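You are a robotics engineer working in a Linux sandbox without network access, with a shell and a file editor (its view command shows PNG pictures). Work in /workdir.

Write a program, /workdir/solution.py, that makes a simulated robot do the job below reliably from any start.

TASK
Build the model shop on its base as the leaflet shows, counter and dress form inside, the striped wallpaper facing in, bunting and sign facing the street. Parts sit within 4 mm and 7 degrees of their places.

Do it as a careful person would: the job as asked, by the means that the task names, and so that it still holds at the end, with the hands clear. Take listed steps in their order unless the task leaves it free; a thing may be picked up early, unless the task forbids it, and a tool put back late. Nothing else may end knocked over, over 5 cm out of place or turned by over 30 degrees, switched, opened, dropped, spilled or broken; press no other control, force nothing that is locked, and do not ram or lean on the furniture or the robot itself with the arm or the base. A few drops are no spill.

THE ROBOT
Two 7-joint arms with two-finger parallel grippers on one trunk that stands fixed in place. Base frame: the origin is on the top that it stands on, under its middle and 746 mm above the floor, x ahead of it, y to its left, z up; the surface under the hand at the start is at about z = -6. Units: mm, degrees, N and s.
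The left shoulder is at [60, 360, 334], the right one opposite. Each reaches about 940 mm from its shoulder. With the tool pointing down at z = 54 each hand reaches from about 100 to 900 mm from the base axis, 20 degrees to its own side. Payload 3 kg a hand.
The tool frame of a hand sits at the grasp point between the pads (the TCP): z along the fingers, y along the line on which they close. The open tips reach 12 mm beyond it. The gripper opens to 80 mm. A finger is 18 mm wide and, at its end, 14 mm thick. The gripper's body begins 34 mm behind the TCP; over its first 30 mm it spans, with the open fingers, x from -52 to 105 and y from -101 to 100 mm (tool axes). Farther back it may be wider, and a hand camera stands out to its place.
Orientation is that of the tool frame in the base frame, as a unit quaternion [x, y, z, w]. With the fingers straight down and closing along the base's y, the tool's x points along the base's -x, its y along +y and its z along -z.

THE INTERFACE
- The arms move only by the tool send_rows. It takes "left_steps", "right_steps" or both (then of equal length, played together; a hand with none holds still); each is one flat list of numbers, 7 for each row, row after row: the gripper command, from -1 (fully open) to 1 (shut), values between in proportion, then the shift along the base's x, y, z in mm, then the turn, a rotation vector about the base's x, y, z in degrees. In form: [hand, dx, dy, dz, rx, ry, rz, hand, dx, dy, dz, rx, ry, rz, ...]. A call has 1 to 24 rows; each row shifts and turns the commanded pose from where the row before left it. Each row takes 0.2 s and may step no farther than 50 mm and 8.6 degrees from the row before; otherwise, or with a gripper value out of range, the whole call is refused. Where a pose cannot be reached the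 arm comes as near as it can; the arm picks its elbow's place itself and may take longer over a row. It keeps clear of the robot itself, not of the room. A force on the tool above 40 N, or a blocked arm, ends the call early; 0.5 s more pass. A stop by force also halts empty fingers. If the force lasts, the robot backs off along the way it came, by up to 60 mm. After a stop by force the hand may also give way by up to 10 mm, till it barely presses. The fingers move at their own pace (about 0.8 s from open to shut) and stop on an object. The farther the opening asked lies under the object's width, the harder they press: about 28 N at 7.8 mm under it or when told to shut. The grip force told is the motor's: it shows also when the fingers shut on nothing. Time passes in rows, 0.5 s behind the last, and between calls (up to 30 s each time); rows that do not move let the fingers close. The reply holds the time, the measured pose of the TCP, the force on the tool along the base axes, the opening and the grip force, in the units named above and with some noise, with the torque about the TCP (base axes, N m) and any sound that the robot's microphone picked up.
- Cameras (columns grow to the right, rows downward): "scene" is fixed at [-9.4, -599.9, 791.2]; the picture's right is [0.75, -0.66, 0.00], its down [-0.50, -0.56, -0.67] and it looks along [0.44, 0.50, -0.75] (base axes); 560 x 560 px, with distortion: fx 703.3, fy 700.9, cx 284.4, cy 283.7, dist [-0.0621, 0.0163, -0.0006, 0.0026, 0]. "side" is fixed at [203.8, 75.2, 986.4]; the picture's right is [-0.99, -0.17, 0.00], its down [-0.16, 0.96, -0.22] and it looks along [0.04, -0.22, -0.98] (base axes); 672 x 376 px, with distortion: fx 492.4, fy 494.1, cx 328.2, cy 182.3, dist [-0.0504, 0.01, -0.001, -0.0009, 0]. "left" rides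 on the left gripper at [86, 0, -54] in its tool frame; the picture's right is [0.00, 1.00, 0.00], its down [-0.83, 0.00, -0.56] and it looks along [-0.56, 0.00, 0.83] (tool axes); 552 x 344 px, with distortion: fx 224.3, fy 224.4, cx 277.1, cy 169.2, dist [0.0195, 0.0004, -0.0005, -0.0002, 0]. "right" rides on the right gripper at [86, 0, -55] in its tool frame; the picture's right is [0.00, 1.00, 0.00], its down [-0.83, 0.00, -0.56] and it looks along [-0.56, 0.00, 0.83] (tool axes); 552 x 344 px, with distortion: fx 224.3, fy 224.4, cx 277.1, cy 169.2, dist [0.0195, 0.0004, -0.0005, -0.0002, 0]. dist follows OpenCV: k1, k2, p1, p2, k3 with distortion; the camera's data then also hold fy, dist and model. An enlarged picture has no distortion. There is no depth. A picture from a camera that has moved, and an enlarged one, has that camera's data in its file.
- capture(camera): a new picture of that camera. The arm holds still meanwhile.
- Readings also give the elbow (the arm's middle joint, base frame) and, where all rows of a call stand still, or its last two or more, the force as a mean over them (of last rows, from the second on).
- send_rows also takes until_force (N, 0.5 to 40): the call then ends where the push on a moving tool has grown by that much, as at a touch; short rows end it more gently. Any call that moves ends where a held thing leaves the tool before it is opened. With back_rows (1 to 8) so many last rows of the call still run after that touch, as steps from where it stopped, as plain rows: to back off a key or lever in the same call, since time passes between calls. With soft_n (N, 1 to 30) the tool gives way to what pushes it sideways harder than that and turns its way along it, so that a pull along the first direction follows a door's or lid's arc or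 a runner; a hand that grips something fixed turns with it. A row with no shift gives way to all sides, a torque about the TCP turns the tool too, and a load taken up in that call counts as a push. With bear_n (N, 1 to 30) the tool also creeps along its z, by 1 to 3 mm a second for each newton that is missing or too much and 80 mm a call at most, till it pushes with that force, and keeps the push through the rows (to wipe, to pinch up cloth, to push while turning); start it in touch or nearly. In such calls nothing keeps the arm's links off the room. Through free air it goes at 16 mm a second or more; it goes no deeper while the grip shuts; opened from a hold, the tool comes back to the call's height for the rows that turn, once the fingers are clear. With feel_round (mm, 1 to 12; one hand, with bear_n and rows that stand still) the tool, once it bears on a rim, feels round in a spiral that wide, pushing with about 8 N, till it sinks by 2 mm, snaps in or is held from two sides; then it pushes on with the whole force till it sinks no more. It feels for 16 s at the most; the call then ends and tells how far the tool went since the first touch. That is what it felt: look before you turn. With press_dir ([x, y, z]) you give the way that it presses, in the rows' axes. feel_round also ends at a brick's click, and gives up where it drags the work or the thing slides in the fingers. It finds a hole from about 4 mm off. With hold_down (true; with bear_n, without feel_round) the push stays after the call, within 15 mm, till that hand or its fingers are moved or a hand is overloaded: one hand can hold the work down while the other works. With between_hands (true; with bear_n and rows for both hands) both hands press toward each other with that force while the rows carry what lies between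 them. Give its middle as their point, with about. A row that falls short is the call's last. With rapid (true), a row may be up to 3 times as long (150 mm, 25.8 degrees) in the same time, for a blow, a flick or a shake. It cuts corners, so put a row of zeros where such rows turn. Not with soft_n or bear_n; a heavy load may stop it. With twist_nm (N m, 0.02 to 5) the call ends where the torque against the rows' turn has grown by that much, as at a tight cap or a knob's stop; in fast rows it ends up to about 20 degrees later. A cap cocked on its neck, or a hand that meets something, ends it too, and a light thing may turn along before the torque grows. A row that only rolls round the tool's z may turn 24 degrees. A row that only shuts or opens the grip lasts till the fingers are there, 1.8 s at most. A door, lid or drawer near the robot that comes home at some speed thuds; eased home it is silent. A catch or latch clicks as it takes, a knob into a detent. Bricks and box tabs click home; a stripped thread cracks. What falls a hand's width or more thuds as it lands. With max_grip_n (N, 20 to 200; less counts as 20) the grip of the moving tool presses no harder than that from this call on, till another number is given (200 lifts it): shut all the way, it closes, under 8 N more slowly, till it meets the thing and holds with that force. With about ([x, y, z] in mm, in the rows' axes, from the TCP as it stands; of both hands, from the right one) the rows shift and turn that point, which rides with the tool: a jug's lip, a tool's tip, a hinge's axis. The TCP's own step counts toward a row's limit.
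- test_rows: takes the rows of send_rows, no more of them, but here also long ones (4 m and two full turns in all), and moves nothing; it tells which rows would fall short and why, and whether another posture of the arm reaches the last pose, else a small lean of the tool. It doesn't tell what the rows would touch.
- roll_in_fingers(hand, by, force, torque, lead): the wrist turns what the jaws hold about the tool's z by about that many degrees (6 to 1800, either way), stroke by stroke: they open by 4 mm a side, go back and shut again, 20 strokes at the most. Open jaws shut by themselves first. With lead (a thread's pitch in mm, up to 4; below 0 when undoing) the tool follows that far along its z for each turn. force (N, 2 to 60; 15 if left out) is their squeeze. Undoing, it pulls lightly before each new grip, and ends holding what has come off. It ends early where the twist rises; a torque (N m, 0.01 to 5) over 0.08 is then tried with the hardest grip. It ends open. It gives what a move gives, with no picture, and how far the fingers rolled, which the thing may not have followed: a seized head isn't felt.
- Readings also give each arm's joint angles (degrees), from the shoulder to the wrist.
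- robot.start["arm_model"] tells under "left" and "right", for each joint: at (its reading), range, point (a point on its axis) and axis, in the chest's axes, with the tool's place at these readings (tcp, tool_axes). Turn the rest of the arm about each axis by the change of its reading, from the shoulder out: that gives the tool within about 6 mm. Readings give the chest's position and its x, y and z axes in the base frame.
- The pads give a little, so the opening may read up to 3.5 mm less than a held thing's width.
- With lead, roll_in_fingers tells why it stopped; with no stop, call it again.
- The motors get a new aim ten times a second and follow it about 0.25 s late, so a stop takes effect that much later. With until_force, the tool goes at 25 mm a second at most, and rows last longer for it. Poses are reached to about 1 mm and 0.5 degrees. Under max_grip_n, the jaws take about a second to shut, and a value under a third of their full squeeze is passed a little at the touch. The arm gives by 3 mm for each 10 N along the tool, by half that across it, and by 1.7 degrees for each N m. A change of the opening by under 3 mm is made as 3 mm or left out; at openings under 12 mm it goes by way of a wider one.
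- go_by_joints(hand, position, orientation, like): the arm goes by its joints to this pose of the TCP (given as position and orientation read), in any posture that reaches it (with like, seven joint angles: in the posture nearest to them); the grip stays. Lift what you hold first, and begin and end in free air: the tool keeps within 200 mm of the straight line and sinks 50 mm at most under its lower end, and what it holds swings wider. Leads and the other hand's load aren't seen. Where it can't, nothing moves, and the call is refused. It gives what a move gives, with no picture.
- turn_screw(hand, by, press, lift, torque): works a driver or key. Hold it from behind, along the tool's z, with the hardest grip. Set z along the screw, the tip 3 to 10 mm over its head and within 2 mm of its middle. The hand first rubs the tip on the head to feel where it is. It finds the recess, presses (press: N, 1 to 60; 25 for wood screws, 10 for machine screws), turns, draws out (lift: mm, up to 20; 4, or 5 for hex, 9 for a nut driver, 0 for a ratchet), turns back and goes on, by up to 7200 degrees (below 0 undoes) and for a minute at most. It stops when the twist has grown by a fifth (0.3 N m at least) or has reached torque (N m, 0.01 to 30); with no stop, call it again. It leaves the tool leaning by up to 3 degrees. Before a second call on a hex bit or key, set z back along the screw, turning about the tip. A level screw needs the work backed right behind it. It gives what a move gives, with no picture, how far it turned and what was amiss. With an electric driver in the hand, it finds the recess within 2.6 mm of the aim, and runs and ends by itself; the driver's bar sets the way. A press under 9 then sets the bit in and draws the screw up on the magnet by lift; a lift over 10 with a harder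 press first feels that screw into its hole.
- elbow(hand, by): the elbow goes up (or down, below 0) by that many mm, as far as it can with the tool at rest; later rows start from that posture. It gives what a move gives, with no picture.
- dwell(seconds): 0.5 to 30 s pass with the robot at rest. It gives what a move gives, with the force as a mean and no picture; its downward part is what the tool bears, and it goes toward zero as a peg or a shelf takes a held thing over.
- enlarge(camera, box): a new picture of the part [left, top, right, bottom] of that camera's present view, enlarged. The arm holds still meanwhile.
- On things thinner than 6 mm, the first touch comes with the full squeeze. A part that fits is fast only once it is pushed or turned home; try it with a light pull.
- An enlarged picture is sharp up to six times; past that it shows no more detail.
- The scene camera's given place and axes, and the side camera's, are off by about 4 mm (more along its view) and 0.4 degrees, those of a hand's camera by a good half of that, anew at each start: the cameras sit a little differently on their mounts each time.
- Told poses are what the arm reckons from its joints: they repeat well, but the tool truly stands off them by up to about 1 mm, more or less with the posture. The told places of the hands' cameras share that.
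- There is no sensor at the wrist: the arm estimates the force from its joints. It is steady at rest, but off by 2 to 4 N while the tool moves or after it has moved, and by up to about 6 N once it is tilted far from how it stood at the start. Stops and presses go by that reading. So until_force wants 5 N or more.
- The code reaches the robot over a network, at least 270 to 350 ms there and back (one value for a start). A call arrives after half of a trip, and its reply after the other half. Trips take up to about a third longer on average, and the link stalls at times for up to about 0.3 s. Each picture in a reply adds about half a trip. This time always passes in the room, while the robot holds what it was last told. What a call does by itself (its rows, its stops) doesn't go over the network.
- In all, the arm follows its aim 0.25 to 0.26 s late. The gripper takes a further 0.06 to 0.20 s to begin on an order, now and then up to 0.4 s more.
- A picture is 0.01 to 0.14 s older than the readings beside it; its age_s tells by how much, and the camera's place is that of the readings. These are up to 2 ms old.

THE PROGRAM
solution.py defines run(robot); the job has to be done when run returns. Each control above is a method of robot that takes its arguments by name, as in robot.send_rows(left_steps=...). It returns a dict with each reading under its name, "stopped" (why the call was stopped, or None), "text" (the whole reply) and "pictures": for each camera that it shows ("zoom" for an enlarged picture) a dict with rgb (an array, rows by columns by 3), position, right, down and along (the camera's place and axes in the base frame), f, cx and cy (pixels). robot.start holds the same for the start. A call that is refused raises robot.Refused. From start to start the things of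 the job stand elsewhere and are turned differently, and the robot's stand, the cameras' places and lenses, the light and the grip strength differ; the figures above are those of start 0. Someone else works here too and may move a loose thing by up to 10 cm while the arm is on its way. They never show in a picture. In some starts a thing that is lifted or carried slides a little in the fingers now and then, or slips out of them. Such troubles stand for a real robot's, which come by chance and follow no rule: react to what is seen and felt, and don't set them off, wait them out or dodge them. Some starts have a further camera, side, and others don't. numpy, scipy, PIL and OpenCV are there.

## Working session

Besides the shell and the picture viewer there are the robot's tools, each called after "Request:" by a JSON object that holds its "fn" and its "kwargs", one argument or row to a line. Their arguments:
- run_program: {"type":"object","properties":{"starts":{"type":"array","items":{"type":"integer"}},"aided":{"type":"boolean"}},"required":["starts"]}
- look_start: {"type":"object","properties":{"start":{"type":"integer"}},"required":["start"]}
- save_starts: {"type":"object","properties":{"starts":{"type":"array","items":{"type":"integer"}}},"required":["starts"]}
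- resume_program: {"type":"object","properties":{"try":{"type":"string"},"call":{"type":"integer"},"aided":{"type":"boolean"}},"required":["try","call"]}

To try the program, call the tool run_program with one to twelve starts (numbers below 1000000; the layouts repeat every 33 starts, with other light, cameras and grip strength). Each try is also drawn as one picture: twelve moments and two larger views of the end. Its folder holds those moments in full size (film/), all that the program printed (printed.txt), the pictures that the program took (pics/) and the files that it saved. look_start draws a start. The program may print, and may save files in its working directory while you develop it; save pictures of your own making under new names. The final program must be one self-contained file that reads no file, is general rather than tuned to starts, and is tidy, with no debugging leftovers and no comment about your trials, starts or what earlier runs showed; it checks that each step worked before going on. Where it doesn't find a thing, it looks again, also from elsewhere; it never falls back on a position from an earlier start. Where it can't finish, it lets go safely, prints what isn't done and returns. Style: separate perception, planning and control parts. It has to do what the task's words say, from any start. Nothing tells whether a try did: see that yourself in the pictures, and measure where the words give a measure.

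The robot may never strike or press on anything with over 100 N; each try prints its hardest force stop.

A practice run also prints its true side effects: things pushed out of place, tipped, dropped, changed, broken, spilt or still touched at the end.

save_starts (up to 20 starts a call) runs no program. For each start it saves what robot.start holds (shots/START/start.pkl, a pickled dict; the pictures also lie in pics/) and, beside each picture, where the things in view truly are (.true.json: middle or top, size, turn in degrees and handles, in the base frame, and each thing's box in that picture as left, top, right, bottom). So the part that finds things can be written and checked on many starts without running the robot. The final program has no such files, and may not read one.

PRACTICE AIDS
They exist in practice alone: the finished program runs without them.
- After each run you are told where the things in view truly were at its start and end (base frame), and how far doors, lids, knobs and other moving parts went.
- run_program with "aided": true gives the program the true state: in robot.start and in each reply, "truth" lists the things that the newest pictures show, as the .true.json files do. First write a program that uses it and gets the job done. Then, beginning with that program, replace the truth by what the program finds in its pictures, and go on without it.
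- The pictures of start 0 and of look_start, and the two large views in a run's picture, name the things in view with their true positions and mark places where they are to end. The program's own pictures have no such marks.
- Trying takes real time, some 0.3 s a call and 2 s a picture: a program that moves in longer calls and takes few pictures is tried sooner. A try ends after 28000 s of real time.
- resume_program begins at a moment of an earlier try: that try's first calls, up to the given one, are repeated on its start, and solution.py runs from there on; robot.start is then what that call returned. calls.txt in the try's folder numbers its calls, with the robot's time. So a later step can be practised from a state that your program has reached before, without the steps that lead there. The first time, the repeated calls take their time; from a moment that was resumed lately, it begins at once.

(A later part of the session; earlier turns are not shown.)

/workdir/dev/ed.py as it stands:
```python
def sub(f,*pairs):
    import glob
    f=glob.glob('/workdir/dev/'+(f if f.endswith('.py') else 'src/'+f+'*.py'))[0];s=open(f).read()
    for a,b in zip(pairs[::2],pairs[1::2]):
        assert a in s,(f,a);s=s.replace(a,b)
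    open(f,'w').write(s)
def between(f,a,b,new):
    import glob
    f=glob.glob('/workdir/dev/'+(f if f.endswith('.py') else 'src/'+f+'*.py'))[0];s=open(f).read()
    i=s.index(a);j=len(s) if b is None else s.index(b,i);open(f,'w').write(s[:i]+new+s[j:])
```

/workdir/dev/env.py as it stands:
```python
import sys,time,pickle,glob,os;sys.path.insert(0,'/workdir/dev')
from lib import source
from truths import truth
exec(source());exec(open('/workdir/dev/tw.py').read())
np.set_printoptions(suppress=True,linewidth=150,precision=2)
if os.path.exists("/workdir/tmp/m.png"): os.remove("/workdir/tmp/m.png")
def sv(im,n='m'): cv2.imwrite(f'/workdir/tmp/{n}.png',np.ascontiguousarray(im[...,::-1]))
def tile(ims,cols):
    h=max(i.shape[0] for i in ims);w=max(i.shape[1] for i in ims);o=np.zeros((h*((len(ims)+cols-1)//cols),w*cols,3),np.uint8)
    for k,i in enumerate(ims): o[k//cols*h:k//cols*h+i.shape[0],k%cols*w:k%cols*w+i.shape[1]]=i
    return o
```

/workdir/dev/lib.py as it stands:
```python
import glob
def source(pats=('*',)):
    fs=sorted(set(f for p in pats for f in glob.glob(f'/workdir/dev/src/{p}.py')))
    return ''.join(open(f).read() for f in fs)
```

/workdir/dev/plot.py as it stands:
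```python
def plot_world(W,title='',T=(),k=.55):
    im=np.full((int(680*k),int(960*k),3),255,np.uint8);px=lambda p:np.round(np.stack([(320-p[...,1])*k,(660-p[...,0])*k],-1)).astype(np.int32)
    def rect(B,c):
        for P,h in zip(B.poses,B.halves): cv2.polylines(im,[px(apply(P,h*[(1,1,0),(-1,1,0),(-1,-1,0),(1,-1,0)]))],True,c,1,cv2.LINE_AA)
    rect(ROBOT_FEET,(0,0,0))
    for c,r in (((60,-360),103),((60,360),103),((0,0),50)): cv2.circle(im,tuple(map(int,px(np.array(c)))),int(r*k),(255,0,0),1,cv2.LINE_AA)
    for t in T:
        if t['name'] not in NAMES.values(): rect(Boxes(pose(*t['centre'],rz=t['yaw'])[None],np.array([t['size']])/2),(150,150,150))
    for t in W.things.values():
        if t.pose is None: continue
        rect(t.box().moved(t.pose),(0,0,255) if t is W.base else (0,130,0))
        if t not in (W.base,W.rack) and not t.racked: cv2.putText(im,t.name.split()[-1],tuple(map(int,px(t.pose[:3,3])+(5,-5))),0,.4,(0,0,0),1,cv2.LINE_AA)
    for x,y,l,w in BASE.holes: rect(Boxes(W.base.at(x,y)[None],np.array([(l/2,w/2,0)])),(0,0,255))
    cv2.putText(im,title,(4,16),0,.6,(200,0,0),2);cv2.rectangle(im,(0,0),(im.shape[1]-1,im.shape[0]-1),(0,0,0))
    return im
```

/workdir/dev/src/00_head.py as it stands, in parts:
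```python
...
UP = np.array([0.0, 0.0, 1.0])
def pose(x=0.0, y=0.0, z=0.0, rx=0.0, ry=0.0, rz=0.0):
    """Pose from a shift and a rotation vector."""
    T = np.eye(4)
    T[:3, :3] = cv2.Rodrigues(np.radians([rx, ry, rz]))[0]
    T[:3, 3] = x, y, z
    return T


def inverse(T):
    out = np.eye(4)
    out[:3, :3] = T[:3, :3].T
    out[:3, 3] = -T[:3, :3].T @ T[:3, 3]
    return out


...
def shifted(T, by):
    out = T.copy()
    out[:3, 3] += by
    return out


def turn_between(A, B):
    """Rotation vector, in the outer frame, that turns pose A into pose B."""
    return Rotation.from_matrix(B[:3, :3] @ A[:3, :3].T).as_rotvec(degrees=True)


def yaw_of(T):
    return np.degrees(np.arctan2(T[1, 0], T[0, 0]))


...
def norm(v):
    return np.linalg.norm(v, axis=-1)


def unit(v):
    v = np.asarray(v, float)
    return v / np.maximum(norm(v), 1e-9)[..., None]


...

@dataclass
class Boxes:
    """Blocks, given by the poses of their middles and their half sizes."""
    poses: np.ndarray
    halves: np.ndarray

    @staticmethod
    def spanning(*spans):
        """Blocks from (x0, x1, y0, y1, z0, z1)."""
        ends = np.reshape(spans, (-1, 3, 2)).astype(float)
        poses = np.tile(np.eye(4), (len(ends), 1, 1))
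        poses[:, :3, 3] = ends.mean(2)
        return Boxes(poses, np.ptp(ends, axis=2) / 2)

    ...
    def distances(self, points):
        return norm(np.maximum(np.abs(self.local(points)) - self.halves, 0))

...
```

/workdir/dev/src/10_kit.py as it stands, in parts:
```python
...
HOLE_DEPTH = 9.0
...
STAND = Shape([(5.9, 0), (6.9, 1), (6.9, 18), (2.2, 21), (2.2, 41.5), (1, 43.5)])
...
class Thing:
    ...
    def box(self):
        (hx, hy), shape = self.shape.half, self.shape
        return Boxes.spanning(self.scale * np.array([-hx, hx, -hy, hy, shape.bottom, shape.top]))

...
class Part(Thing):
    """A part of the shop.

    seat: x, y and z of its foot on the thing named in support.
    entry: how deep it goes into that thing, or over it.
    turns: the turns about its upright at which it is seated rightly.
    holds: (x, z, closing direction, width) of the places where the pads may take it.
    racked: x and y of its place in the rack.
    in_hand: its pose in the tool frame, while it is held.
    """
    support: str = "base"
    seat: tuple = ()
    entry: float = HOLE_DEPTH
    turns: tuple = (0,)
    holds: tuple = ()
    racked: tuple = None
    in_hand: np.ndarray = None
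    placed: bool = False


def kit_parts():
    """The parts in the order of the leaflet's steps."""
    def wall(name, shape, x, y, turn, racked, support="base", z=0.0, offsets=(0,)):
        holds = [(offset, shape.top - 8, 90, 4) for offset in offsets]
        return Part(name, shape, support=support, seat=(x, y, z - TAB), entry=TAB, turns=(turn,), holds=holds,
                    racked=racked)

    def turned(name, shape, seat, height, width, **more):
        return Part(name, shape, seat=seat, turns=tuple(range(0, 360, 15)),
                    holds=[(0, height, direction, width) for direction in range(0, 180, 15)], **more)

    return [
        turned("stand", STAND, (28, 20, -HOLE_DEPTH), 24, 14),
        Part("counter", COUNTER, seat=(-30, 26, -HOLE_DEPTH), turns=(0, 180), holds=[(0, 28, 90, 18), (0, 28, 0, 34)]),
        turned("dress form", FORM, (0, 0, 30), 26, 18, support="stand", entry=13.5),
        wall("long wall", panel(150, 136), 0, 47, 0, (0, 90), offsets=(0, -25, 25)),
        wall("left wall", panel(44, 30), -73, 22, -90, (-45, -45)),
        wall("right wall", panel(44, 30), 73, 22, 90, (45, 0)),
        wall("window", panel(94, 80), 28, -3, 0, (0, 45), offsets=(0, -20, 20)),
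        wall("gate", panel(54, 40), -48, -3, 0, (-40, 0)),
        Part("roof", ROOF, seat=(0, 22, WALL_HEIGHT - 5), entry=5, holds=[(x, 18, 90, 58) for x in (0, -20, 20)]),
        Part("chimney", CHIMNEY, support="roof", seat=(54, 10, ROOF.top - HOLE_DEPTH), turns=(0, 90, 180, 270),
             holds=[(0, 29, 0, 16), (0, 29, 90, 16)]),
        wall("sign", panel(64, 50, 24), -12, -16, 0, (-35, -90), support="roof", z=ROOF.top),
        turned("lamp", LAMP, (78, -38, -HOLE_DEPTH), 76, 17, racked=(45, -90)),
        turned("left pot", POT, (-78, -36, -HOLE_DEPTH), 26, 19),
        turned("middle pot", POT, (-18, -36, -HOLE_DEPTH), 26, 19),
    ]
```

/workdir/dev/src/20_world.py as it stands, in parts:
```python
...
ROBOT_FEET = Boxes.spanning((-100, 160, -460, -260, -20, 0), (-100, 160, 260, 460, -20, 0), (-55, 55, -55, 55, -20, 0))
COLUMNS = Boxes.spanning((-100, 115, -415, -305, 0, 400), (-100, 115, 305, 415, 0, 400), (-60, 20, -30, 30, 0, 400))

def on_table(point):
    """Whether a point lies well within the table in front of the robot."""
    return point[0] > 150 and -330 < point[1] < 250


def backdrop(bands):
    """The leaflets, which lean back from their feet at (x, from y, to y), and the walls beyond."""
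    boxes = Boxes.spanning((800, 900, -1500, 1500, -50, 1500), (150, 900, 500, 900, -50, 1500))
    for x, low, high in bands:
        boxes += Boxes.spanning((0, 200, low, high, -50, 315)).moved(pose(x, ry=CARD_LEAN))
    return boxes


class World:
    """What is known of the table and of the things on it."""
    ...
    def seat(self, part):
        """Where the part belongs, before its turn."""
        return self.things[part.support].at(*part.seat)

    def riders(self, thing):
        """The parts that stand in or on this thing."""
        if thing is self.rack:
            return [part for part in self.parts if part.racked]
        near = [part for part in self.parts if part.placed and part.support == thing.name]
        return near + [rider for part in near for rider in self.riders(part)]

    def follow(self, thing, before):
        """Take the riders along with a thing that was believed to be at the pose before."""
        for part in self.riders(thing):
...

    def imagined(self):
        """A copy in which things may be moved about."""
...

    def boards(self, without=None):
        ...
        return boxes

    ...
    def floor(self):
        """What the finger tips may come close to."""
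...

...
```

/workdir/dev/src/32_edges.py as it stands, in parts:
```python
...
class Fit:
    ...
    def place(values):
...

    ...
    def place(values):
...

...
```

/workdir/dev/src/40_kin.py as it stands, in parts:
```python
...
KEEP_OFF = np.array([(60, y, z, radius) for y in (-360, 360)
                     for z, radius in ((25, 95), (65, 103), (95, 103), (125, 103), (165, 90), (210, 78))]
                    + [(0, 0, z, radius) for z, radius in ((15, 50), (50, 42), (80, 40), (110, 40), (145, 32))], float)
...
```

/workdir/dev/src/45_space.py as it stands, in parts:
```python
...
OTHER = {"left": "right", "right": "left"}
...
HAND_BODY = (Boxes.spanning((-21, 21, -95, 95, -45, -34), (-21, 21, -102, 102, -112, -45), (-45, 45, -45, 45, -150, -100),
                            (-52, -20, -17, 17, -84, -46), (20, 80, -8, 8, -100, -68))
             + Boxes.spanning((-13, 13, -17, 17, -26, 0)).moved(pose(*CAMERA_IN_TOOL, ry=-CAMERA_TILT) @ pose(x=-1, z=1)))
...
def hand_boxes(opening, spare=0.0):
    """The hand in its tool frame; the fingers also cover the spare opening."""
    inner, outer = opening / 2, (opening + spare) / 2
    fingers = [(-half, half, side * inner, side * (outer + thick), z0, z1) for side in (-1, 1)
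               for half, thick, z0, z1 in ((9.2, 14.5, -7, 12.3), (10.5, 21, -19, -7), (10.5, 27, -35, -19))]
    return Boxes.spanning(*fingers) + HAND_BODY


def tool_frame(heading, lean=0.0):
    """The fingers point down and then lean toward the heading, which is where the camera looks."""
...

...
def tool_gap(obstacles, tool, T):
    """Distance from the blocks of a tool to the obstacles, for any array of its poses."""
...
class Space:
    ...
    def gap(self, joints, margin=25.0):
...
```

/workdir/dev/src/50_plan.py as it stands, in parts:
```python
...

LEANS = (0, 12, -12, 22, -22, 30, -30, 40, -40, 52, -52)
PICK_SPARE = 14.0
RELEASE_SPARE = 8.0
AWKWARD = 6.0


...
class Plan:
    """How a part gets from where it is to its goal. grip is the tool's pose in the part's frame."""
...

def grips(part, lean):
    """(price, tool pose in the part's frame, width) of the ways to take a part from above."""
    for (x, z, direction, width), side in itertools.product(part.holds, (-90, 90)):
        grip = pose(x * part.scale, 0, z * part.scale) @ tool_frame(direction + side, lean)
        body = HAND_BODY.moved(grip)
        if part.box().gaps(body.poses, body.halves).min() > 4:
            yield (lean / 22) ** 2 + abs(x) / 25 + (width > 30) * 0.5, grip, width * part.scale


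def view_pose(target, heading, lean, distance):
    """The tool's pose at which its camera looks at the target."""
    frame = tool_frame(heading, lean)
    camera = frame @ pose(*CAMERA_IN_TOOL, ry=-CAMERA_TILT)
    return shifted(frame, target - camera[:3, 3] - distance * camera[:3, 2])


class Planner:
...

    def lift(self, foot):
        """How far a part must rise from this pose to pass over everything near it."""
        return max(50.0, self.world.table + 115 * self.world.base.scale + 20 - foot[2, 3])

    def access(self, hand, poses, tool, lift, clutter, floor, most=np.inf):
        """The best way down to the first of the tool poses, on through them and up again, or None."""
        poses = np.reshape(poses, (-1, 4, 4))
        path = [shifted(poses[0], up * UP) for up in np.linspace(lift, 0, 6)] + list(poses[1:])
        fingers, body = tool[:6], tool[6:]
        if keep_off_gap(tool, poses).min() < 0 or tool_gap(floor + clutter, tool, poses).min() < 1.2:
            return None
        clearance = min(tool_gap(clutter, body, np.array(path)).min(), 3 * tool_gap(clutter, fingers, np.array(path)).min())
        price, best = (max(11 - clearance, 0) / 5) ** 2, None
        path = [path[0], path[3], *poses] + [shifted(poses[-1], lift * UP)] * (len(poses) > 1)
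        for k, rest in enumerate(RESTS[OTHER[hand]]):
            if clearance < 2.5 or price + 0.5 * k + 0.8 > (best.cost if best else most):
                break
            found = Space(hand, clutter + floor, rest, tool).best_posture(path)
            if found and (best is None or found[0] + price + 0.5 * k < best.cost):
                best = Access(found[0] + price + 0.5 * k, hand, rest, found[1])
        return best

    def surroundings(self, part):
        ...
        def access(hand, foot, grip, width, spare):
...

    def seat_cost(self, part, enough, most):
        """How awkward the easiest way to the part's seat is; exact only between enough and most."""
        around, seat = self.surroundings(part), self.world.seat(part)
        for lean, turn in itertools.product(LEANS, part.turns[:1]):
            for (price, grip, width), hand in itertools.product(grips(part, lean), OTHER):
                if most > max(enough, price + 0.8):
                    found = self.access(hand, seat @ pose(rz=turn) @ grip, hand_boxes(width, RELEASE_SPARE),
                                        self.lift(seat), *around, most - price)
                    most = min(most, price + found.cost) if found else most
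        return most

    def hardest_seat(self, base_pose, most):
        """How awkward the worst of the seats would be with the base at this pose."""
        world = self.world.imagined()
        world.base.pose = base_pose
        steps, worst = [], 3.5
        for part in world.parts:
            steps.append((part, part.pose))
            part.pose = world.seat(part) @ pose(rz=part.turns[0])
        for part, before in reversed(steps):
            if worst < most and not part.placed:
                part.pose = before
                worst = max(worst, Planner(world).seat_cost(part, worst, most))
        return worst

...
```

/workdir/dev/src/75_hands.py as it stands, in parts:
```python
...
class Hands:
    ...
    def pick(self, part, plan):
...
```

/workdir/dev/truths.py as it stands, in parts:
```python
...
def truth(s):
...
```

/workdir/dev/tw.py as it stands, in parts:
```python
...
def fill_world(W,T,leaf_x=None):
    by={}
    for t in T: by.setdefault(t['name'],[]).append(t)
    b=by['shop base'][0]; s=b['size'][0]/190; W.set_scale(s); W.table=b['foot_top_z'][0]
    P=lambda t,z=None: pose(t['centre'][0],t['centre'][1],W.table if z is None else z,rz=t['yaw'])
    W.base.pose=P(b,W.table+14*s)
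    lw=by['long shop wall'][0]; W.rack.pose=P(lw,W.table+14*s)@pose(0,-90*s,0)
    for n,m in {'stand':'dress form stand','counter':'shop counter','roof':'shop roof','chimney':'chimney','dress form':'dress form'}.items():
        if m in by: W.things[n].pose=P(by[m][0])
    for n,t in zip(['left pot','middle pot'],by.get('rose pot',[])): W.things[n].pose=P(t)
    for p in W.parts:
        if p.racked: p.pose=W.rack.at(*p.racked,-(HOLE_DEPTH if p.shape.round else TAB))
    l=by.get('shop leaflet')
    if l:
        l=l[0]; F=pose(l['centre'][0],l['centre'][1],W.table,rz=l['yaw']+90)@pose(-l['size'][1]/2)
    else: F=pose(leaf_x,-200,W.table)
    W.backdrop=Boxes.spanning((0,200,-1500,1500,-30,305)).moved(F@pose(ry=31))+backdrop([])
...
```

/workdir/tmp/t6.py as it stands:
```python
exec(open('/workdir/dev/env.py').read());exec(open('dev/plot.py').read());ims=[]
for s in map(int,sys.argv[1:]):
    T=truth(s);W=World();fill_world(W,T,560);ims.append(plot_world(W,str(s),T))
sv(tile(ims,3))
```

View /workdir/tmp/m.png

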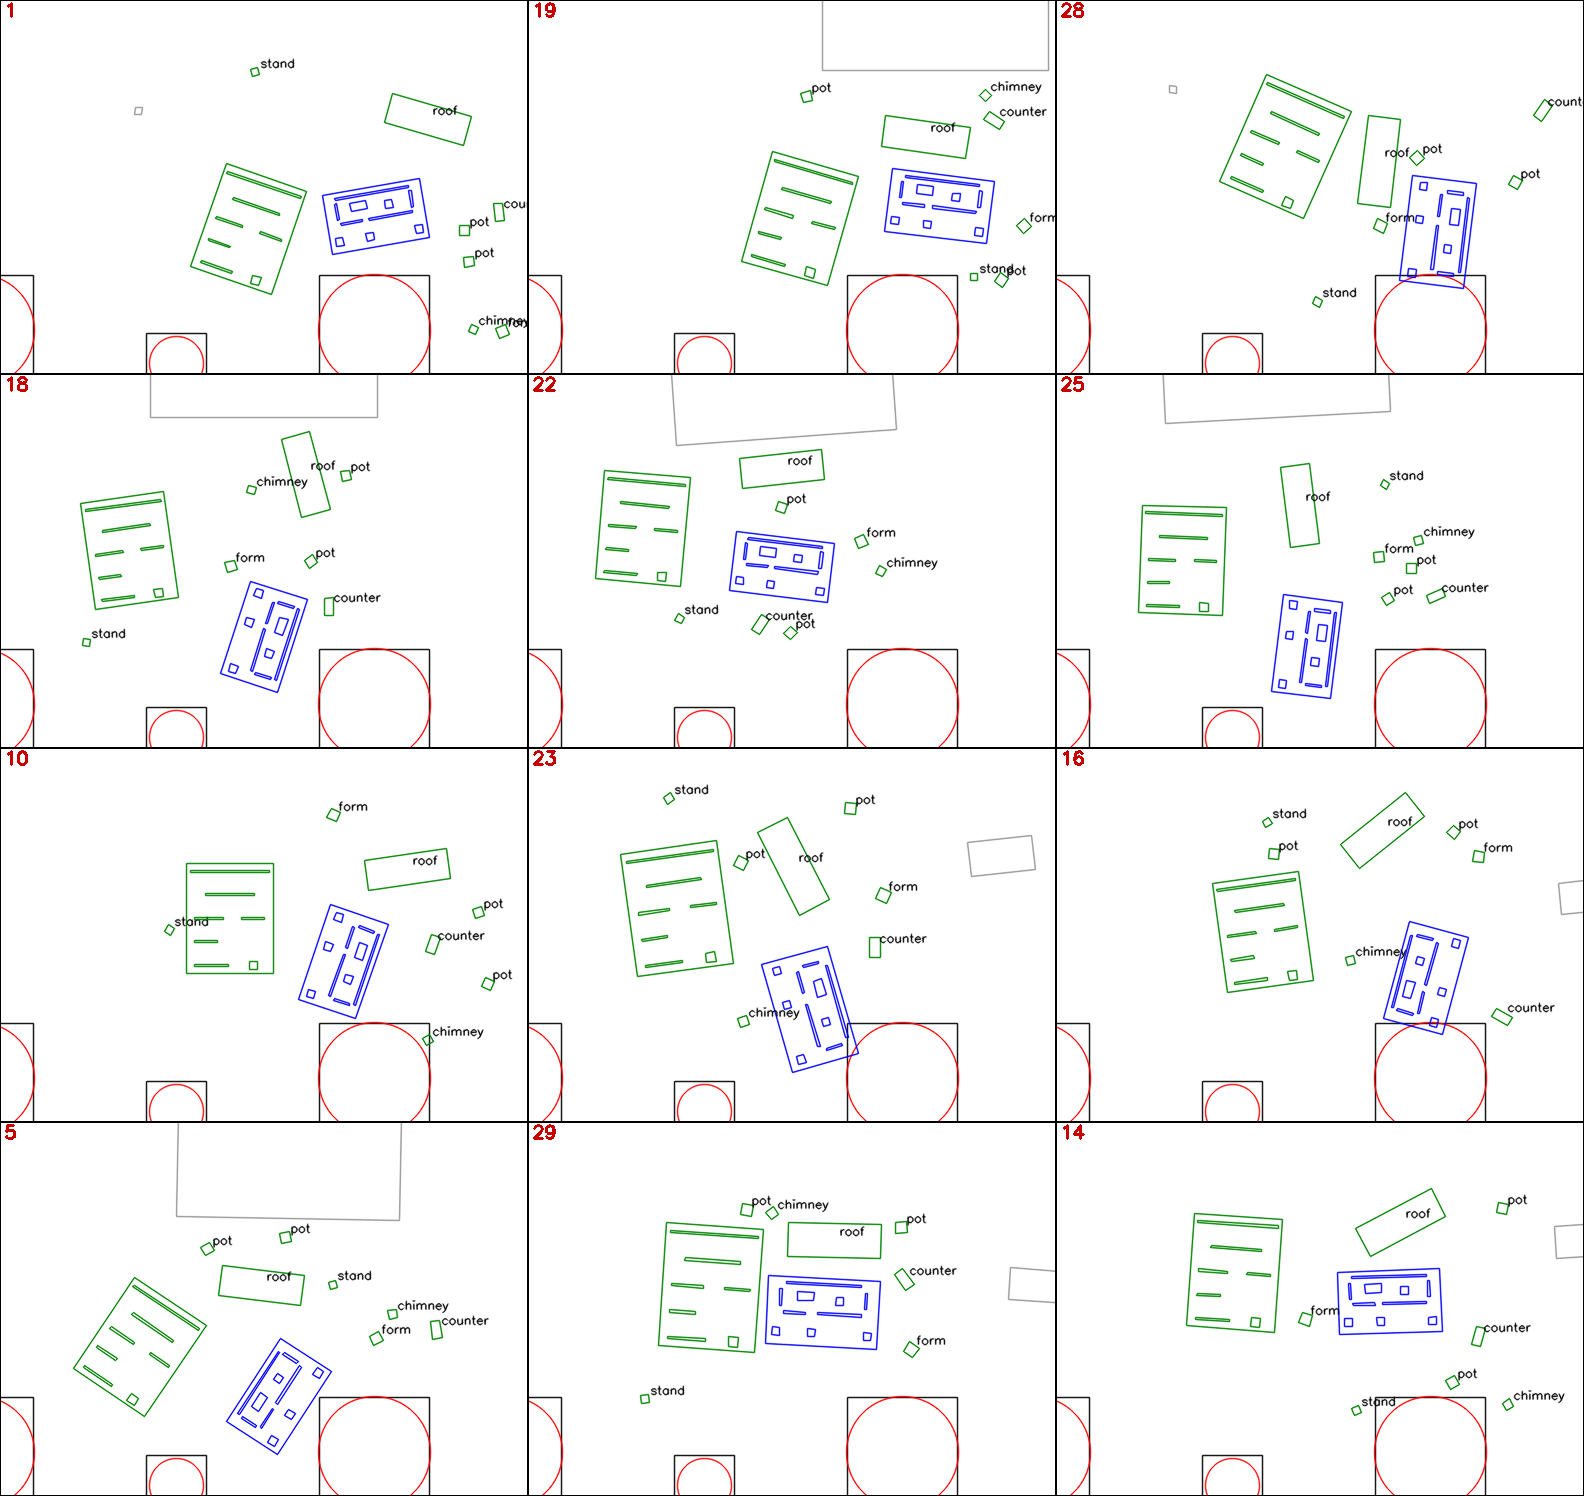

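```bash
cd /workdir && python3 - <<'EOF'
import sys;sys.path.insert(0,'dev')
from ed import *
sub('45','((9.2, 14.5, -7, 12.3), (10.5, 21, -19, -7), (10.5, 27, -35, -19))]','((9.2, 14.5, -7, 10), (7, 14.5, 9, 12.3), (10.5, 21, -19, -7),\n                                           (10.5, 27, -35, -19))]')
sub('50','tool[:6], tool[6:]','tool[:8], tool[8:]','AWKWARD = 6.0\n','EASY = 2.5\n','40, -40, 52, -52)','40, -40, 50, -50, 58, -58)')
sub('50','def grips(part','''@dataclass
class Slide:
    """A thing's way over the table, and the loose parts that stand in it."""
    thing: Thing
    way: np.ndarray
    blockers: list


def grips(part''')
between('50','    def hardest_seat',None,'''    def awkwardness(self, base_pose, most, aside=()):
        """How awkward the seats would be, all told, with the base at this pose and some parts set aside."""
        world = self.world.imagined()
        world.base.pose = base_pose
        steps, total = [], 0.0
        for part, original in zip(world.parts, self.world.parts):
            steps.append((part, None if original in aside else part.pose))
            part.pose = world.seat(part) @ pose(rz=part.turns[0])
        for part, before in reversed(steps):
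            if total < most and not part.placed:
                part.pose = before
                cost = Planner(world).seat_cost(part, EASY, EASY + min(12, most - total))
                total += max(cost - EASY, 0) * (1.5 if part.racked else 1)
        return total

    def slides(self, thing, moves):
        """For each move (x, y, turn), the way with the fewest loose parts in it, or None."""
        world = self.world
        loose = [part for part in world.parts if part is not thing and part.loose and not part.racked]
        fixed = world.clutter([thing, *loose, *world.riders(thing)]) + world.boards(thing) + COLUMNS
        room = min(8.0, tool_gap(fixed, thing.box(), thing.pose) - 0.5)
        share = np.linspace(0, 1, 11)
        for x, y, turn in moves:
            options = []
            for gone, turned in ((share, share), (np.minimum(2 * share, 1), np.maximum(2 * share - 1, 0))):
                way = np.array([thing.pose @ pose(x * a, y * a, rz=turn * b) for a, b in zip(gone, turned)])
                if tool_gap(fixed, thing.box(), way).min() > room:
                    gaps = [tool_gap(part.box().moved(part.pose), thing.box(), way) for part in loose]
                    options.append(Slide(thing, way, [part for part, gap in zip(loose, gaps)
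                                                      if gap.min() < min(10, gap[0] - 0.5)]))
            yield min(options, key=lambda slide: len(slide.blockers), default=None)

    def base_slide(self, handle):
        """A slide of the base, by a part seated in it, that brings the seats into easy reach; None if it needs none."""
        world, base = self.world, self.world.base
        best, most = None, self.awkwardness(base.pose, 40) - 1
        steps = np.arange(-200, 201, 25)
        moves = np.array(list(itertools.product(steps, steps, range(-120, 121, 15))))
        ends = np.array([base.pose @ pose(x, y, rz=turn) for x, y, turn in moves])
        elbow_room = (ends @ np.transpose([(-78, -190, 90, 1), (-18, -190, 90, 1), (60, -110, 60, 1),
                                           (-90, 50, 60, 1), (90, 50, 60, 1)]))[:, :3].swapaxes(1, 2)
        crowding = (np.maximum(180 - COLUMNS.distances(elbow_room).min(-1), 0) ** 2
                    + 2 * np.maximum(90 - world.backdrop.distances(elbow_room).min(-1), 0) ** 2).sum(1) / 6000
        effort = norm(moves) / 150 + np.maximum(norm(ends[:, :2, 3] - WORK_MIDDLE) - 150, 0) / 40
        order = np.argsort(crowding + effort)
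        order = order[tool_gap(world.boards(base) + world.backdrop + COLUMNS, base.box(), ends[order]) > 3][:500]
        options = [(k, slide, effort[k] + 0.8 * len(slide.blockers))
                   for k, slide in zip(order, self.slides(base, moves[order])) if slide] if most > 2.5 else []
        tried = []
        for k, slide, price in sorted(options, key=lambda option: crowding[option[0]] + option[2]):
            if len(tried) < 25 and price + 1.5 < most and all(norm(moves[k] - other) > 38 for other in tried):
                tried.append(moves[k])
                cost = price + self.awkwardness(ends[k], most - price, slide.blockers)
                if cost < most - 0.2 and self.pulls(slide, handle):
                    best, most = slide, cost
        return best

    def roof_slide(self, roof):
        """A slide that takes the roof to where a hand can get round it, or None."""
        start = roof.pose
        moves = sorted(itertools.product(range(-90, 91, 30), range(-100, 101, 25), [0]), key=norm)[1:]
        slides = [slide for slide in self.slides(roof, moves) if slide]
        for slide in sorted(slides, key=lambda s: len(s.blockers) + norm((s.way[-1] - start)[:3, 3]) / 60):
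            world = self.world.imagined()
            for part in slide.blockers:
                world.things[part.name].pose = None
            moved = world.things[roof.name]
            moved.pose = slide.way[-3]
            if Planner(world).plans(moved, world.seat(moved), moved.turns) and self.pulls(slide):
                return slide
        return None

    def pulls(self, slide, handle=None):
        """Plans that draw a thing along by a handle, or else with the finger tips on its top; the best first."""
        part, plans = handle or slide.thing, []
        clutter = self.world.clutter([part, *slide.blockers, *self.world.riders(slide.thing)])
        way = slide.way @ inverse(slide.way[0]) @ part.pose
        for lean in LEANS[:7]:
            presses = [((lean / 15) ** 2, pose(z=part.shape.top * part.scale + 13) @ tool_frame(heading, lean), 0)
                       for heading in range(0, 360, 30)]
            for (price, grip, width), hand in itertools.product(grips(part, lean) if handle else presses, OTHER):
                found = self.access(hand, way @ grip, hand_boxes(width, PICK_SPARE), self.lift(part.pose),
                                    clutter, self.world.floor())
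                if found:
                    plans.append(Plan(price + found.cost, grip, width, 0, found, found))
            if len(plans) > 2:
                break
        return sorted(plans, key=lambda plan: plan.cost)

    def set_aside(self, part, keep_free=Boxes.spanning()):
        """(plan, spot) of ways to stand the part where the hands have room round it; the best first."""
        world = self.world
        spots = np.array([(x, y, world.table + 10) for x in range(130, 540, 15) for y in range(-480, 300, 15)])
        tall = (world.clutter([part]) + COLUMNS).distances(spots + 45 * UP).min(1)
        low = (world.clutter([part]) + world.boards() + ROBOT_FEET + keep_free).distances(spots).min(1)
        low -= norm(part.shape.half) * part.scale
        merit = np.minimum(tall, 130) + np.minimum(low, 110) - norm(spots[:, :2] - WORK_MIDDLE) / 6
        chosen, ways = [], []
        for k in np.argsort(-merit):
            if low[k] > 12 and len(chosen) < (2 if ways else 6) and all(norm(spots[k] - other) > 70 for other in chosen):
                chosen.append(spots[k])
                spot = pose(*spots[k, :2], world.table, rz=yaw_of(part.pose))
                ways += [(plan, spot) for plan in self.plans(part, spot, range(0, 360, 30))[:3]]
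        return sorted(ways, key=lambda way: way[0].cost)


''')
between('20','\n\ndef on_table','\n\ndef backdrop','WORK_MIDDLE = np.array([350.0, -150.0])\n')
sub('10','''    placed: bool = False
''','''    placed: bool = False

    @property
    def loose(self):
        return self.pose is not None and self.in_hand is None and not self.placed
''')
sub('10','''        turned("stand", STAND, (28, 20, -HOLE_DEPTH), 24, 14),
''','','''        turned("dress form"''','''        turned("stand", STAND, (28, 20, -HOLE_DEPTH), 24, 14),
        turned("dress form"''')
EOF
cat > dev/feas.py <<'EOF'
import os;os.environ['OMP_NUM_THREADS']=os.environ['OPENBLAS_NUM_THREADS']='1'
exec(open('/workdir/dev/env.py').read())
L=lambda q:f"{q.pick.hand[0]}{np.degrees(np.arcsin(-q.grip[2,0])):.0f}/{q.pick.cost:.1f}+{q.place.cost:.1f}"
def aside(p,*a):
    w=P.set_aside(p,*a)
    if w: p.pose=w[0][1]@pose(rz=w[0][0].turn);out.append(f'aside({p.name} {L(w[0][0])})')
    else: out.append(f'NOASIDE({p.name})')
    return bool(w)
def slide(r):
    t=r.thing
    for b in r.blockers: aside(b,Boxes(r.way@t.box().poses,np.repeat(t.box().halves,len(r.way),0)))
    B=t.pose;t.pose=r.way[-1];W.follow(t,B);out.append(f'slide {t.name}{(t.pose-B)[:2,3].round()}{turn_between(B,t.pose)[2]:.0f}')
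for s in map(int,sys.argv[1:]):
    T=truth(s);W=World();fill_world(W,T,max([t['centre'][0] for t in T if t['name']!='shop leaflet'])+65);P=Planner(W);t0=time.time();out=[]
    for p in W.parts:
        pl=P.plans(p,W.seat(p),p.turns)
        if (not pl or pl[0].cost>9) and not p.racked:
            if not aside(p) and p.name=='roof' and (r:=P.roof_slide(p)): slide(r)
            pl=P.plans(p,W.seat(p),p.turns)
        if pl:
            if pl[0].cost>6: out.append(f"{p.name}:{L(pl[0])}")
        else: out.append(f"{p.name.upper()}:NONE(seat {P.seat_cost(p,0,20):.1f})")
        p.pose=W.seat(p)@pose(rz=p.turns[0]);p.placed=True;p.racked=None
        if p.name=='counter':
            out.append(f'[{P.awkwardness(W.base.pose,40):.1f}]');t1=time.time();r=P.base_slide(p)
            if r: slide(r);out.append(f'->{P.awkwardness(W.base.pose,40):.1f} {time.time()-t1:.0f}s')
    print(s,f'{time.time()-t0:.0f}s',' '.join(out),flush=True)
EOF
cat > dev/feas.sh <<'EOF'
cd /workdir;(python3 dev/feas.py $(seq 0 2 32) > tmp/f0.txt 2>&1 & python3 dev/feas.py $(seq 1 2 32) > tmp/f1.txt 2>&1; wait); sort -n tmp/f0.txt tmp/f1.txt
EOF
bash dev/feas.sh
```

```text
    pl=P.plans(p,W.seat(p),p.turns)
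  File "/workdir/dev/feas.py", line 16, in <module>
  File "<string>", line 913, in access
  File "<string>", line 922, in plans
0 6s [1.7]
Traceback (most recent call last):
ValueError: matmul: Input operand 0 does not have enough dimensions (has 0, gufunc core with signature (n?,k),(k,m?)->(n?,m?) requires 1)
1 10s counter:r-40/0.4+3.5 [42.0] slide base[114.  71.]120 ->2.2 5s
2 9s [3.1] aside(middle pot l30/2.2+0.8) middle pot:l-40/1.1+2.3
3 7s NOASIDE(counter) COUNTER:NONE(seat 0.4) [3.3] middle pot:l30/0.4+3.9
4 8s [1.9]
5 14s [42.0] slide base[48. 28.]120 ->2.0 7s sign:r-12/0.8+5.9
6 12s [15.0] slide base[25.  1.]-90 ->2.0 6s middle pot:r-50/1.5+0.7
7 14s [4.1] slide base[ 48. -14.]75 ->1.5 5s aside(middle pot l40/4.0+0.6)
8 8s [3.0] NOASIDE(roof) slide roof[-19. -34.]0 middle pot:l-40/1.4+1.5
9 9s aside(counter r-58/2.0+0.4) [4.2] slide base[23. 27.]-60 ->1.5 4s
10 18s [7.7] slide base[16. 47.]0 ->2.1 9s aside(stand l12/0.6+0.3) aside(chimney r-58/2.9+0.3)
11 4s [2.7] middle pot:r40/0.4+2.4
12 7s [2.9] middle pot:l-30/0.7+3.8
13 5s [2.9] middle pot:l-40/1.0+2.1
14 13s [6.3] slide base[-1. 25.]-30 ->2.2 4s stand:r-50/1.1+0.4 chimney:r-50/0.8+0.2 aside(middle pot l30/3.4+0.5)
15 5s [1.7] stand:r-50/1.9+0.5 middle pot:r-40/1.6+0.9
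16 14s aside(counter r-40/2.5+0.5) [45.3] slide base[122.  71.]105 ->1.7 6s NOASIDE(chimney) CHIMNEY:NONE(seat 0.6)
17 12s [38.3] aside(roof r0/0.6+0.5) slide base[82. 38.]-60 ->1.6 7s NOASIDE(middle pot) MIDDLE POT:NONE(seat 3.9)
18 19s [4.2] slide base[55.  8.]-15 ->2.1 6s aside(stand r-12/0.5+1.1) stand:r0/2.6+8.7
19 13s [39.6] aside(roof r0/0.7+0.3) slide base[111.  87.]120 ->1.4 6s stand:r-50/1.7+0.4
20 10s [3.4] aside(left pot l22/2.7+0.3)
21 5s [3.0] middle pot:l-40/1.0+2.1
22 8s [2.7] NOASIDE(roof) aside(middle pot r12/0.3+0.5) slide roof[-25.  -3.]0 middle pot:r-30/0.2+5.0
23 10s [8.9] slide base[79. -3.]-75 ->1.1 4s
24 15s counter:l30/3.8+0.6 [4.4] slide base[50. 26.]-105 ->1.4 8s NOASIDE(roof) slide roof[-22. -21.]0 NOASIDE(chimney) CHIMNEY:NONE(seat 0.4) aside(middle pot r-58/1.2+0.2)
25 6s [2.0]
26 14s [18.0] aside(dress form r-12/0.4+0.8) slide base[24.  6.]-120 ->1.8 8s NOASIDE(middle pot) MIDDLE POT:NONE(seat 4.3)
27 6s [3.2] middle pot:l-40/1.0+3.0
29 10s [2.2] NOASIDE(roof) slide roof[50. -1.]0
31 13s [2.8] NOASIDE(chimney) CHIMNEY:NONE(seat 0.5) aside(middle pot r-12/1.3+0.2) middle pot:l30/1.1+3.5
```

```bash
cd /workdir && python3 tmp/t6.py 3 24 31 17 26 9; python3 - <<'EOF'
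import sys;sys.path.insert(0,'dev')
from truths import truth
import numpy as np
for s in range(33):
    T=truth(s)
    for t in T:
        r=min(np.hypot(t['centre'][0]-60,abs(t['centre'][1])-360),np.hypot(*t['centre'][:2])+50)
        if r<150: print(s,t['name'],t['centre'],round(r),'yaw',t['yaw'],'azimuth',round(np.degrees(np.arctan2(t['centre'][1]+360,t['centre'][0]-60))),t['foot_top_z'],t['tilt'])
EOF
```

```text
2 rose pot [193.0, -374.0, 6.0] 134 yaw 46.0 azimuth -6 [-10.0, 21.0] 0
3 shop counter [176.0, -349.0, 11.0] 117 yaw -24.0 azimuth 5 [-5.0, 27.0] 0
7 chimney [133.0, -250.0, 8.0] 132 yaw 25.0 azimuth 56 [-9.0, 24.0] 0
7 rose pot [92.0, -247.0, 6.0] 117 yaw 66.0 azimuth 74 [-9.0, 22.0] 0
9 shop counter [102.0, -485.0, 7.0] 132 yaw 139.0 azimuth -71 [-9.0, 24.0] 0
10 chimney [130.0, -457.0, 10.0] 120 yaw 117.0 azimuth -54 [-6.0, 25.0] 0
14 rose pot [187.0, -400.0, 5.0] 133 yaw 121.0 azimuth -17 [-10.0, 20.0] 0
15 dress form stand [162.0, 260.0, 21.0] 143 yaw 155.0 azimuth 81 [-1.0, 42.0] 0
17 rose pot [182.0, -322.0, 11.0] 128 yaw 81.0 azimuth 17 [-4.0, 26.0] 0
20 rose pot [173.0, -278.0, 6.0] 140 yaw -4.0 azimuth 36 [-9.0, 21.0] 0
24 shop counter [73.0, -219.0, 15.0] 142 yaw -146.0 azimuth 85 [-1.0, 32.0] 0
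24 rose pot [150.0, -450.0, 15.0] 127 yaw 163.0 azimuth -45 [-1.0, 31.0] 0
26 rose pot [163.0, -318.0, 11.0] 111 yaw 176.0 azimuth 22 [-4.0, 27.0] 0
27 chimney [202.0, -314.0, 15.0] 149 yaw -103.0 azimuth 18 [-1.0, 32.0] 0
31 chimney [184.0, -328.0, 15.0] 128 yaw 14.0 azimuth 14 [-2.0, 32.0] 0
32 rose pot [196.0, -339.0, 12.0] 138 yaw 38.0 azimuth 9 [-3.0, 26.0] 0
```

View /workdir/tmp/m.png

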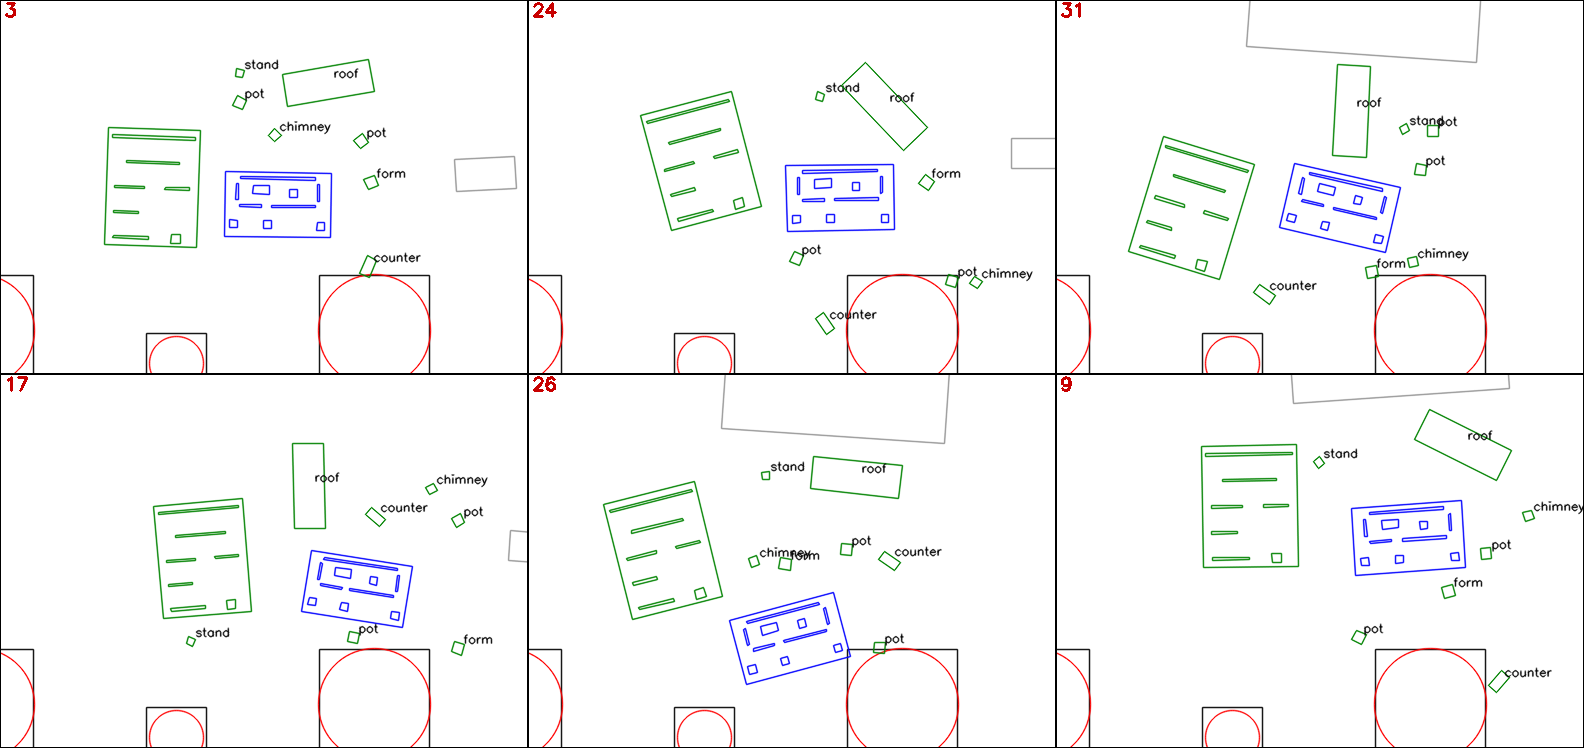

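```bash
cd /workdir && python3 - <<'EOF'
import sys;sys.path.insert(0,'dev')
from ed import *
between('50','def grips(part','def view_pose','''def grips(part, lean):
    """(price, tool pose in the part's frame, width) of the ways to take a part from above."""
    tips = 4.3 * np.cos(np.radians(lean)) + 5 * abs(np.sin(np.radians(lean))) + 4.5
    for (x, z, direction, width), side in itertools.product(part.holds, (-90, 90)):
        height = max(z * part.scale, part.entry * part.scale + tips + 2)
        grip = pose(x * part.scale, 0, height) @ tool_frame(direction + side, lean) @ pose(z=-PAD_MIDDLE)
        if tool_gap(part.box(), HAND_BODY, grip) > 4:
            yield (lean / 22) ** 2 + abs(x) / 25 + (width > 30) * 0.5, grip, width * part.scale


''')
between('50','    def lift(self','    def access(','''    def lift(self, foot):
        """The shift that takes a part from this pose to above everything near it, and away from the arms' feet."""
        height = max(50.0, self.world.table + 115 * self.world.base.scale + 20 - foot[2, 3])
        away = min((foot[:3, 3] - KEEP_OFF[:, :3]) * (1, 1, 0), key=norm)
        slants = norm(away) < 190 and foot[2, 3] < self.world.table + 3
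        return height * (UP + 0.4 * slants * unit(away))

''')
sub('50','shifted(poses[0], up * UP) for up in np.linspace(lift, 0, 6)','shifted(poses[0], up) for up in np.linspace(lift, 0, 7)','shifted(poses[-1], lift * UP)','shifted(poses[-1], lift)','path[0], path[3], *poses','path[0], path[4], *poses','EASY = 2.5\n','EASY = 2.5\nPAD_MIDDLE = 4.0\n')
between('50','    def seat_cost','    def awkwardness','''    def reach_cost(self, part, foot, enough, most):
        """How awkward it is to hold the part at this pose; exact only between enough and most."""
        around, spare = self.surroundings(part), PICK_SPARE if foot is part.pose else RELEASE_SPARE
        for lean in LEANS:
            if most > max(enough, (lean / 22) ** 2):
                for (price, grip, width), hand in itertools.product(grips(part, lean), OTHER):
                    found = most > enough and self.access(hand, foot @ grip, hand_boxes(width, spare),
                                                          self.lift(foot), *around, most - price)
                    most = min(most, price + found.cost) if found else most
        return most

    def hemmed_in(self):
        """The loose parts that would be hard to take up once the shop has grown."""
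        world, hemmed = self.world.imagined(), []
        for part, original in zip(world.parts, self.world.parts):
            if part.loose and not part.racked:
                later = Planner(world).reach_cost(part, part.pose, 8, 20)
                if later > 8 and self.reach_cost(original, original.pose, 0, 20) < later - 2:
                    hemmed.append(original)
            part.pose = world.seat(part) @ pose(rz=part.turns[0])
        return hemmed

''')
sub('50','''                part.pose = before
                cost = Planner(world).seat_cost(part, EASY,''','''                seat, part.pose = part.pose, before
                cost = Planner(world).reach_cost(part, seat, EASY,''')
sub('50','''        tall = (world.clutter([part]) + COLUMNS)''','''        shop = Boxes.spanning((-85, 85, -50, 55, 0, 110)).moved(world.base.pose)
        tall = (world.clutter([part]) + COLUMNS + shop)''')
sub('10','shape.top - 8, 90, 4','shape.top - 14, 90, 4','[(0, 28, 90, 18), (0, 28, 0, 34)]','[(0, 26, 90, 18), (0, 26, 0, 34), (10, 26, 90, 18), (-10, 26, 90, 18)]','-HOLE_DEPTH), 24, 14)','-HOLE_DEPTH), 18, 14)','(0, 0, 30), 26, 18','(0, 0, 30), 25, 18','(x, 18, 90, 58)','(x, 14, 90, 58)','[(0, 29, 0, 16), (0, 29, 90, 16)]','[(0, 27, 0, 16), (0, 27, 90, 16)]','-HOLE_DEPTH), 76, 17','-HOLE_DEPTH), 78, 16','-HOLE_DEPTH), 26, 19','-HOLE_DEPTH), 23.5, 18')
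sub('feas.py','P.seat_cost(p,0,20)','P.reach_cost(p,W.seat(p)@pose(rz=p.turns[0]),0,20)',"{time.time()-t1:.0f}s')\n","{time.time()-t1:.0f}s')\n            for b in P.hemmed_in(): out.append('hem');aside(b)\n","        pl=P.plans(p,W.seat(p),p.turns)\n        if (not","        if p.pose is None: p.pose=W.seat(p);continue\n        pl=P.plans(p,W.seat(p),p.turns)\n        if (not")
EOF
bash dev/feas.sh
```

```text
0 6s [2.5]
1 22s counter:r-30/0.3+4.5 [44.0] slide base[114.  71.]120 ->18.9 14s WINDOW:NONE(seat 20.0)
2 23s [20.8] WINDOW:NONE(seat 20.0) aside(middle pot l30/2.8+0.8) middle pot:l-40/1.1+2.0
3 20s aside(counter r-58/0.4+0.2) [20.3] WINDOW:NONE(seat 20.0)
4 9s [1.4]
5 22s [42.0] slide base[83. 36.]105 ->19.2 14s WINDOW:NONE(seat 20.0)
6 21s [30.4] slide base[50.  2.]-60 ->19.5 15s WINDOW:NONE(seat 20.0) middle pot:r-40/1.6+1.0
7 16s [4.5] slide base[ 48. -14.]75 ->1.8 9s chimney:l30/4.2+0.3 middle pot:l40/1.7+2.4
8 21s [20.7] WINDOW:NONE(seat 20.0) NOASIDE(roof) slide roof[-25.  -4.]0 middle pot:l-30/0.7+4.0
9 16s counter:r-50/1.0+0.4 [4.4] slide base[23. 27.]-60 ->2.0 10s
10 21s [22.0] slide base[32. 15.]-60 ->19.0 13s WINDOW:NONE(seat 20.0) aside(roof r0/0.3+0.4) chimney:r-58/0.5+0.1
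11 13s [3.8] middle pot:r40/0.4+2.3
12 18s [20.4] WINDOW:NONE(seat 20.0)
13 17s [20.6] WINDOW:NONE(seat 20.0) middle pot:l30/0.7+3.3
14 23s [23.1] slide base[-1. 25.]-30 ->19.9 14s WINDOW:NONE(seat 20.0) aside(middle pot l30/4.2+0.4)
15 16s [19.5] WINDOW:NONE(seat 20.0)
16 22s counter:r-50/0.5+2.6 [44.2] slide base[92. 53.]90 ->19.1 15s WINDOW:NONE(seat 20.0) chimney:l-30/3.5+0.6
17 24s [35.3] aside(roof r0/0.4+0.4) slide base[82. 38.]-60 ->19.5 16s hem aside(middle pot l30/1.3+0.5) WINDOW:NONE(seat 20.0)
18 18s [19.7] WINDOW:NONE(seat 20.0)
19 27s [43.9] aside(roof r0/0.7+0.3) slide base[111.  87.]120 ->19.4 20s WINDOW:NONE(seat 20.0)
20 19s [21.1] slide base[17. 19.]0 ->19.6 13s WINDOW:NONE(seat 20.0)
21 17s [20.4] WINDOW:NONE(seat 20.0)
22 18s [19.6] WINDOW:NONE(seat 20.0) NOASIDE(roof) aside(middle pot r12/0.3+0.5) slide roof[-25.  -3.]0 middle pot:r-40/0.1+3.2
23 10s [7.3] slide base[48. 14.]-30 ->1.2 3s
24 15s [5.3] slide base[49. 51.]-75 ->2.3 10s chimney:r-50/2.0+0.4 middle pot:r-50/2.5+0.4
25 15s [18.8] WINDOW:NONE(seat 20.0)
26 23s [18.7] aside(dress form r-12/0.5+0.7) slide base[24.  6.]-120 ->3.4 14s hem aside(middle pot l40/3.2+0.5)
27 16s [4.4] middle pot:l30/1.5+3.0
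28 27s [45.2] aside(roof l-12/1.8+0.4) aside(middle pot r12/0.9+0.4) slide base[133.  59.]45 ->19.2 19s WINDOW:NONE(seat 20.0)
29 11s [2.1] hem aside(roof r0/0.2+1.3)
30 16s [20.5] WINDOW:NONE(seat 20.0) middle pot:l30/1.0+3.1
31 13s [3.2] hem aside(chimney l30/1.3+0.4) aside(middle pot r-12/1.2+0.2)
32 16s [19.1] WINDOW:NONE(seat 20.0) aside(left pot l0/1.6+1.0)
```

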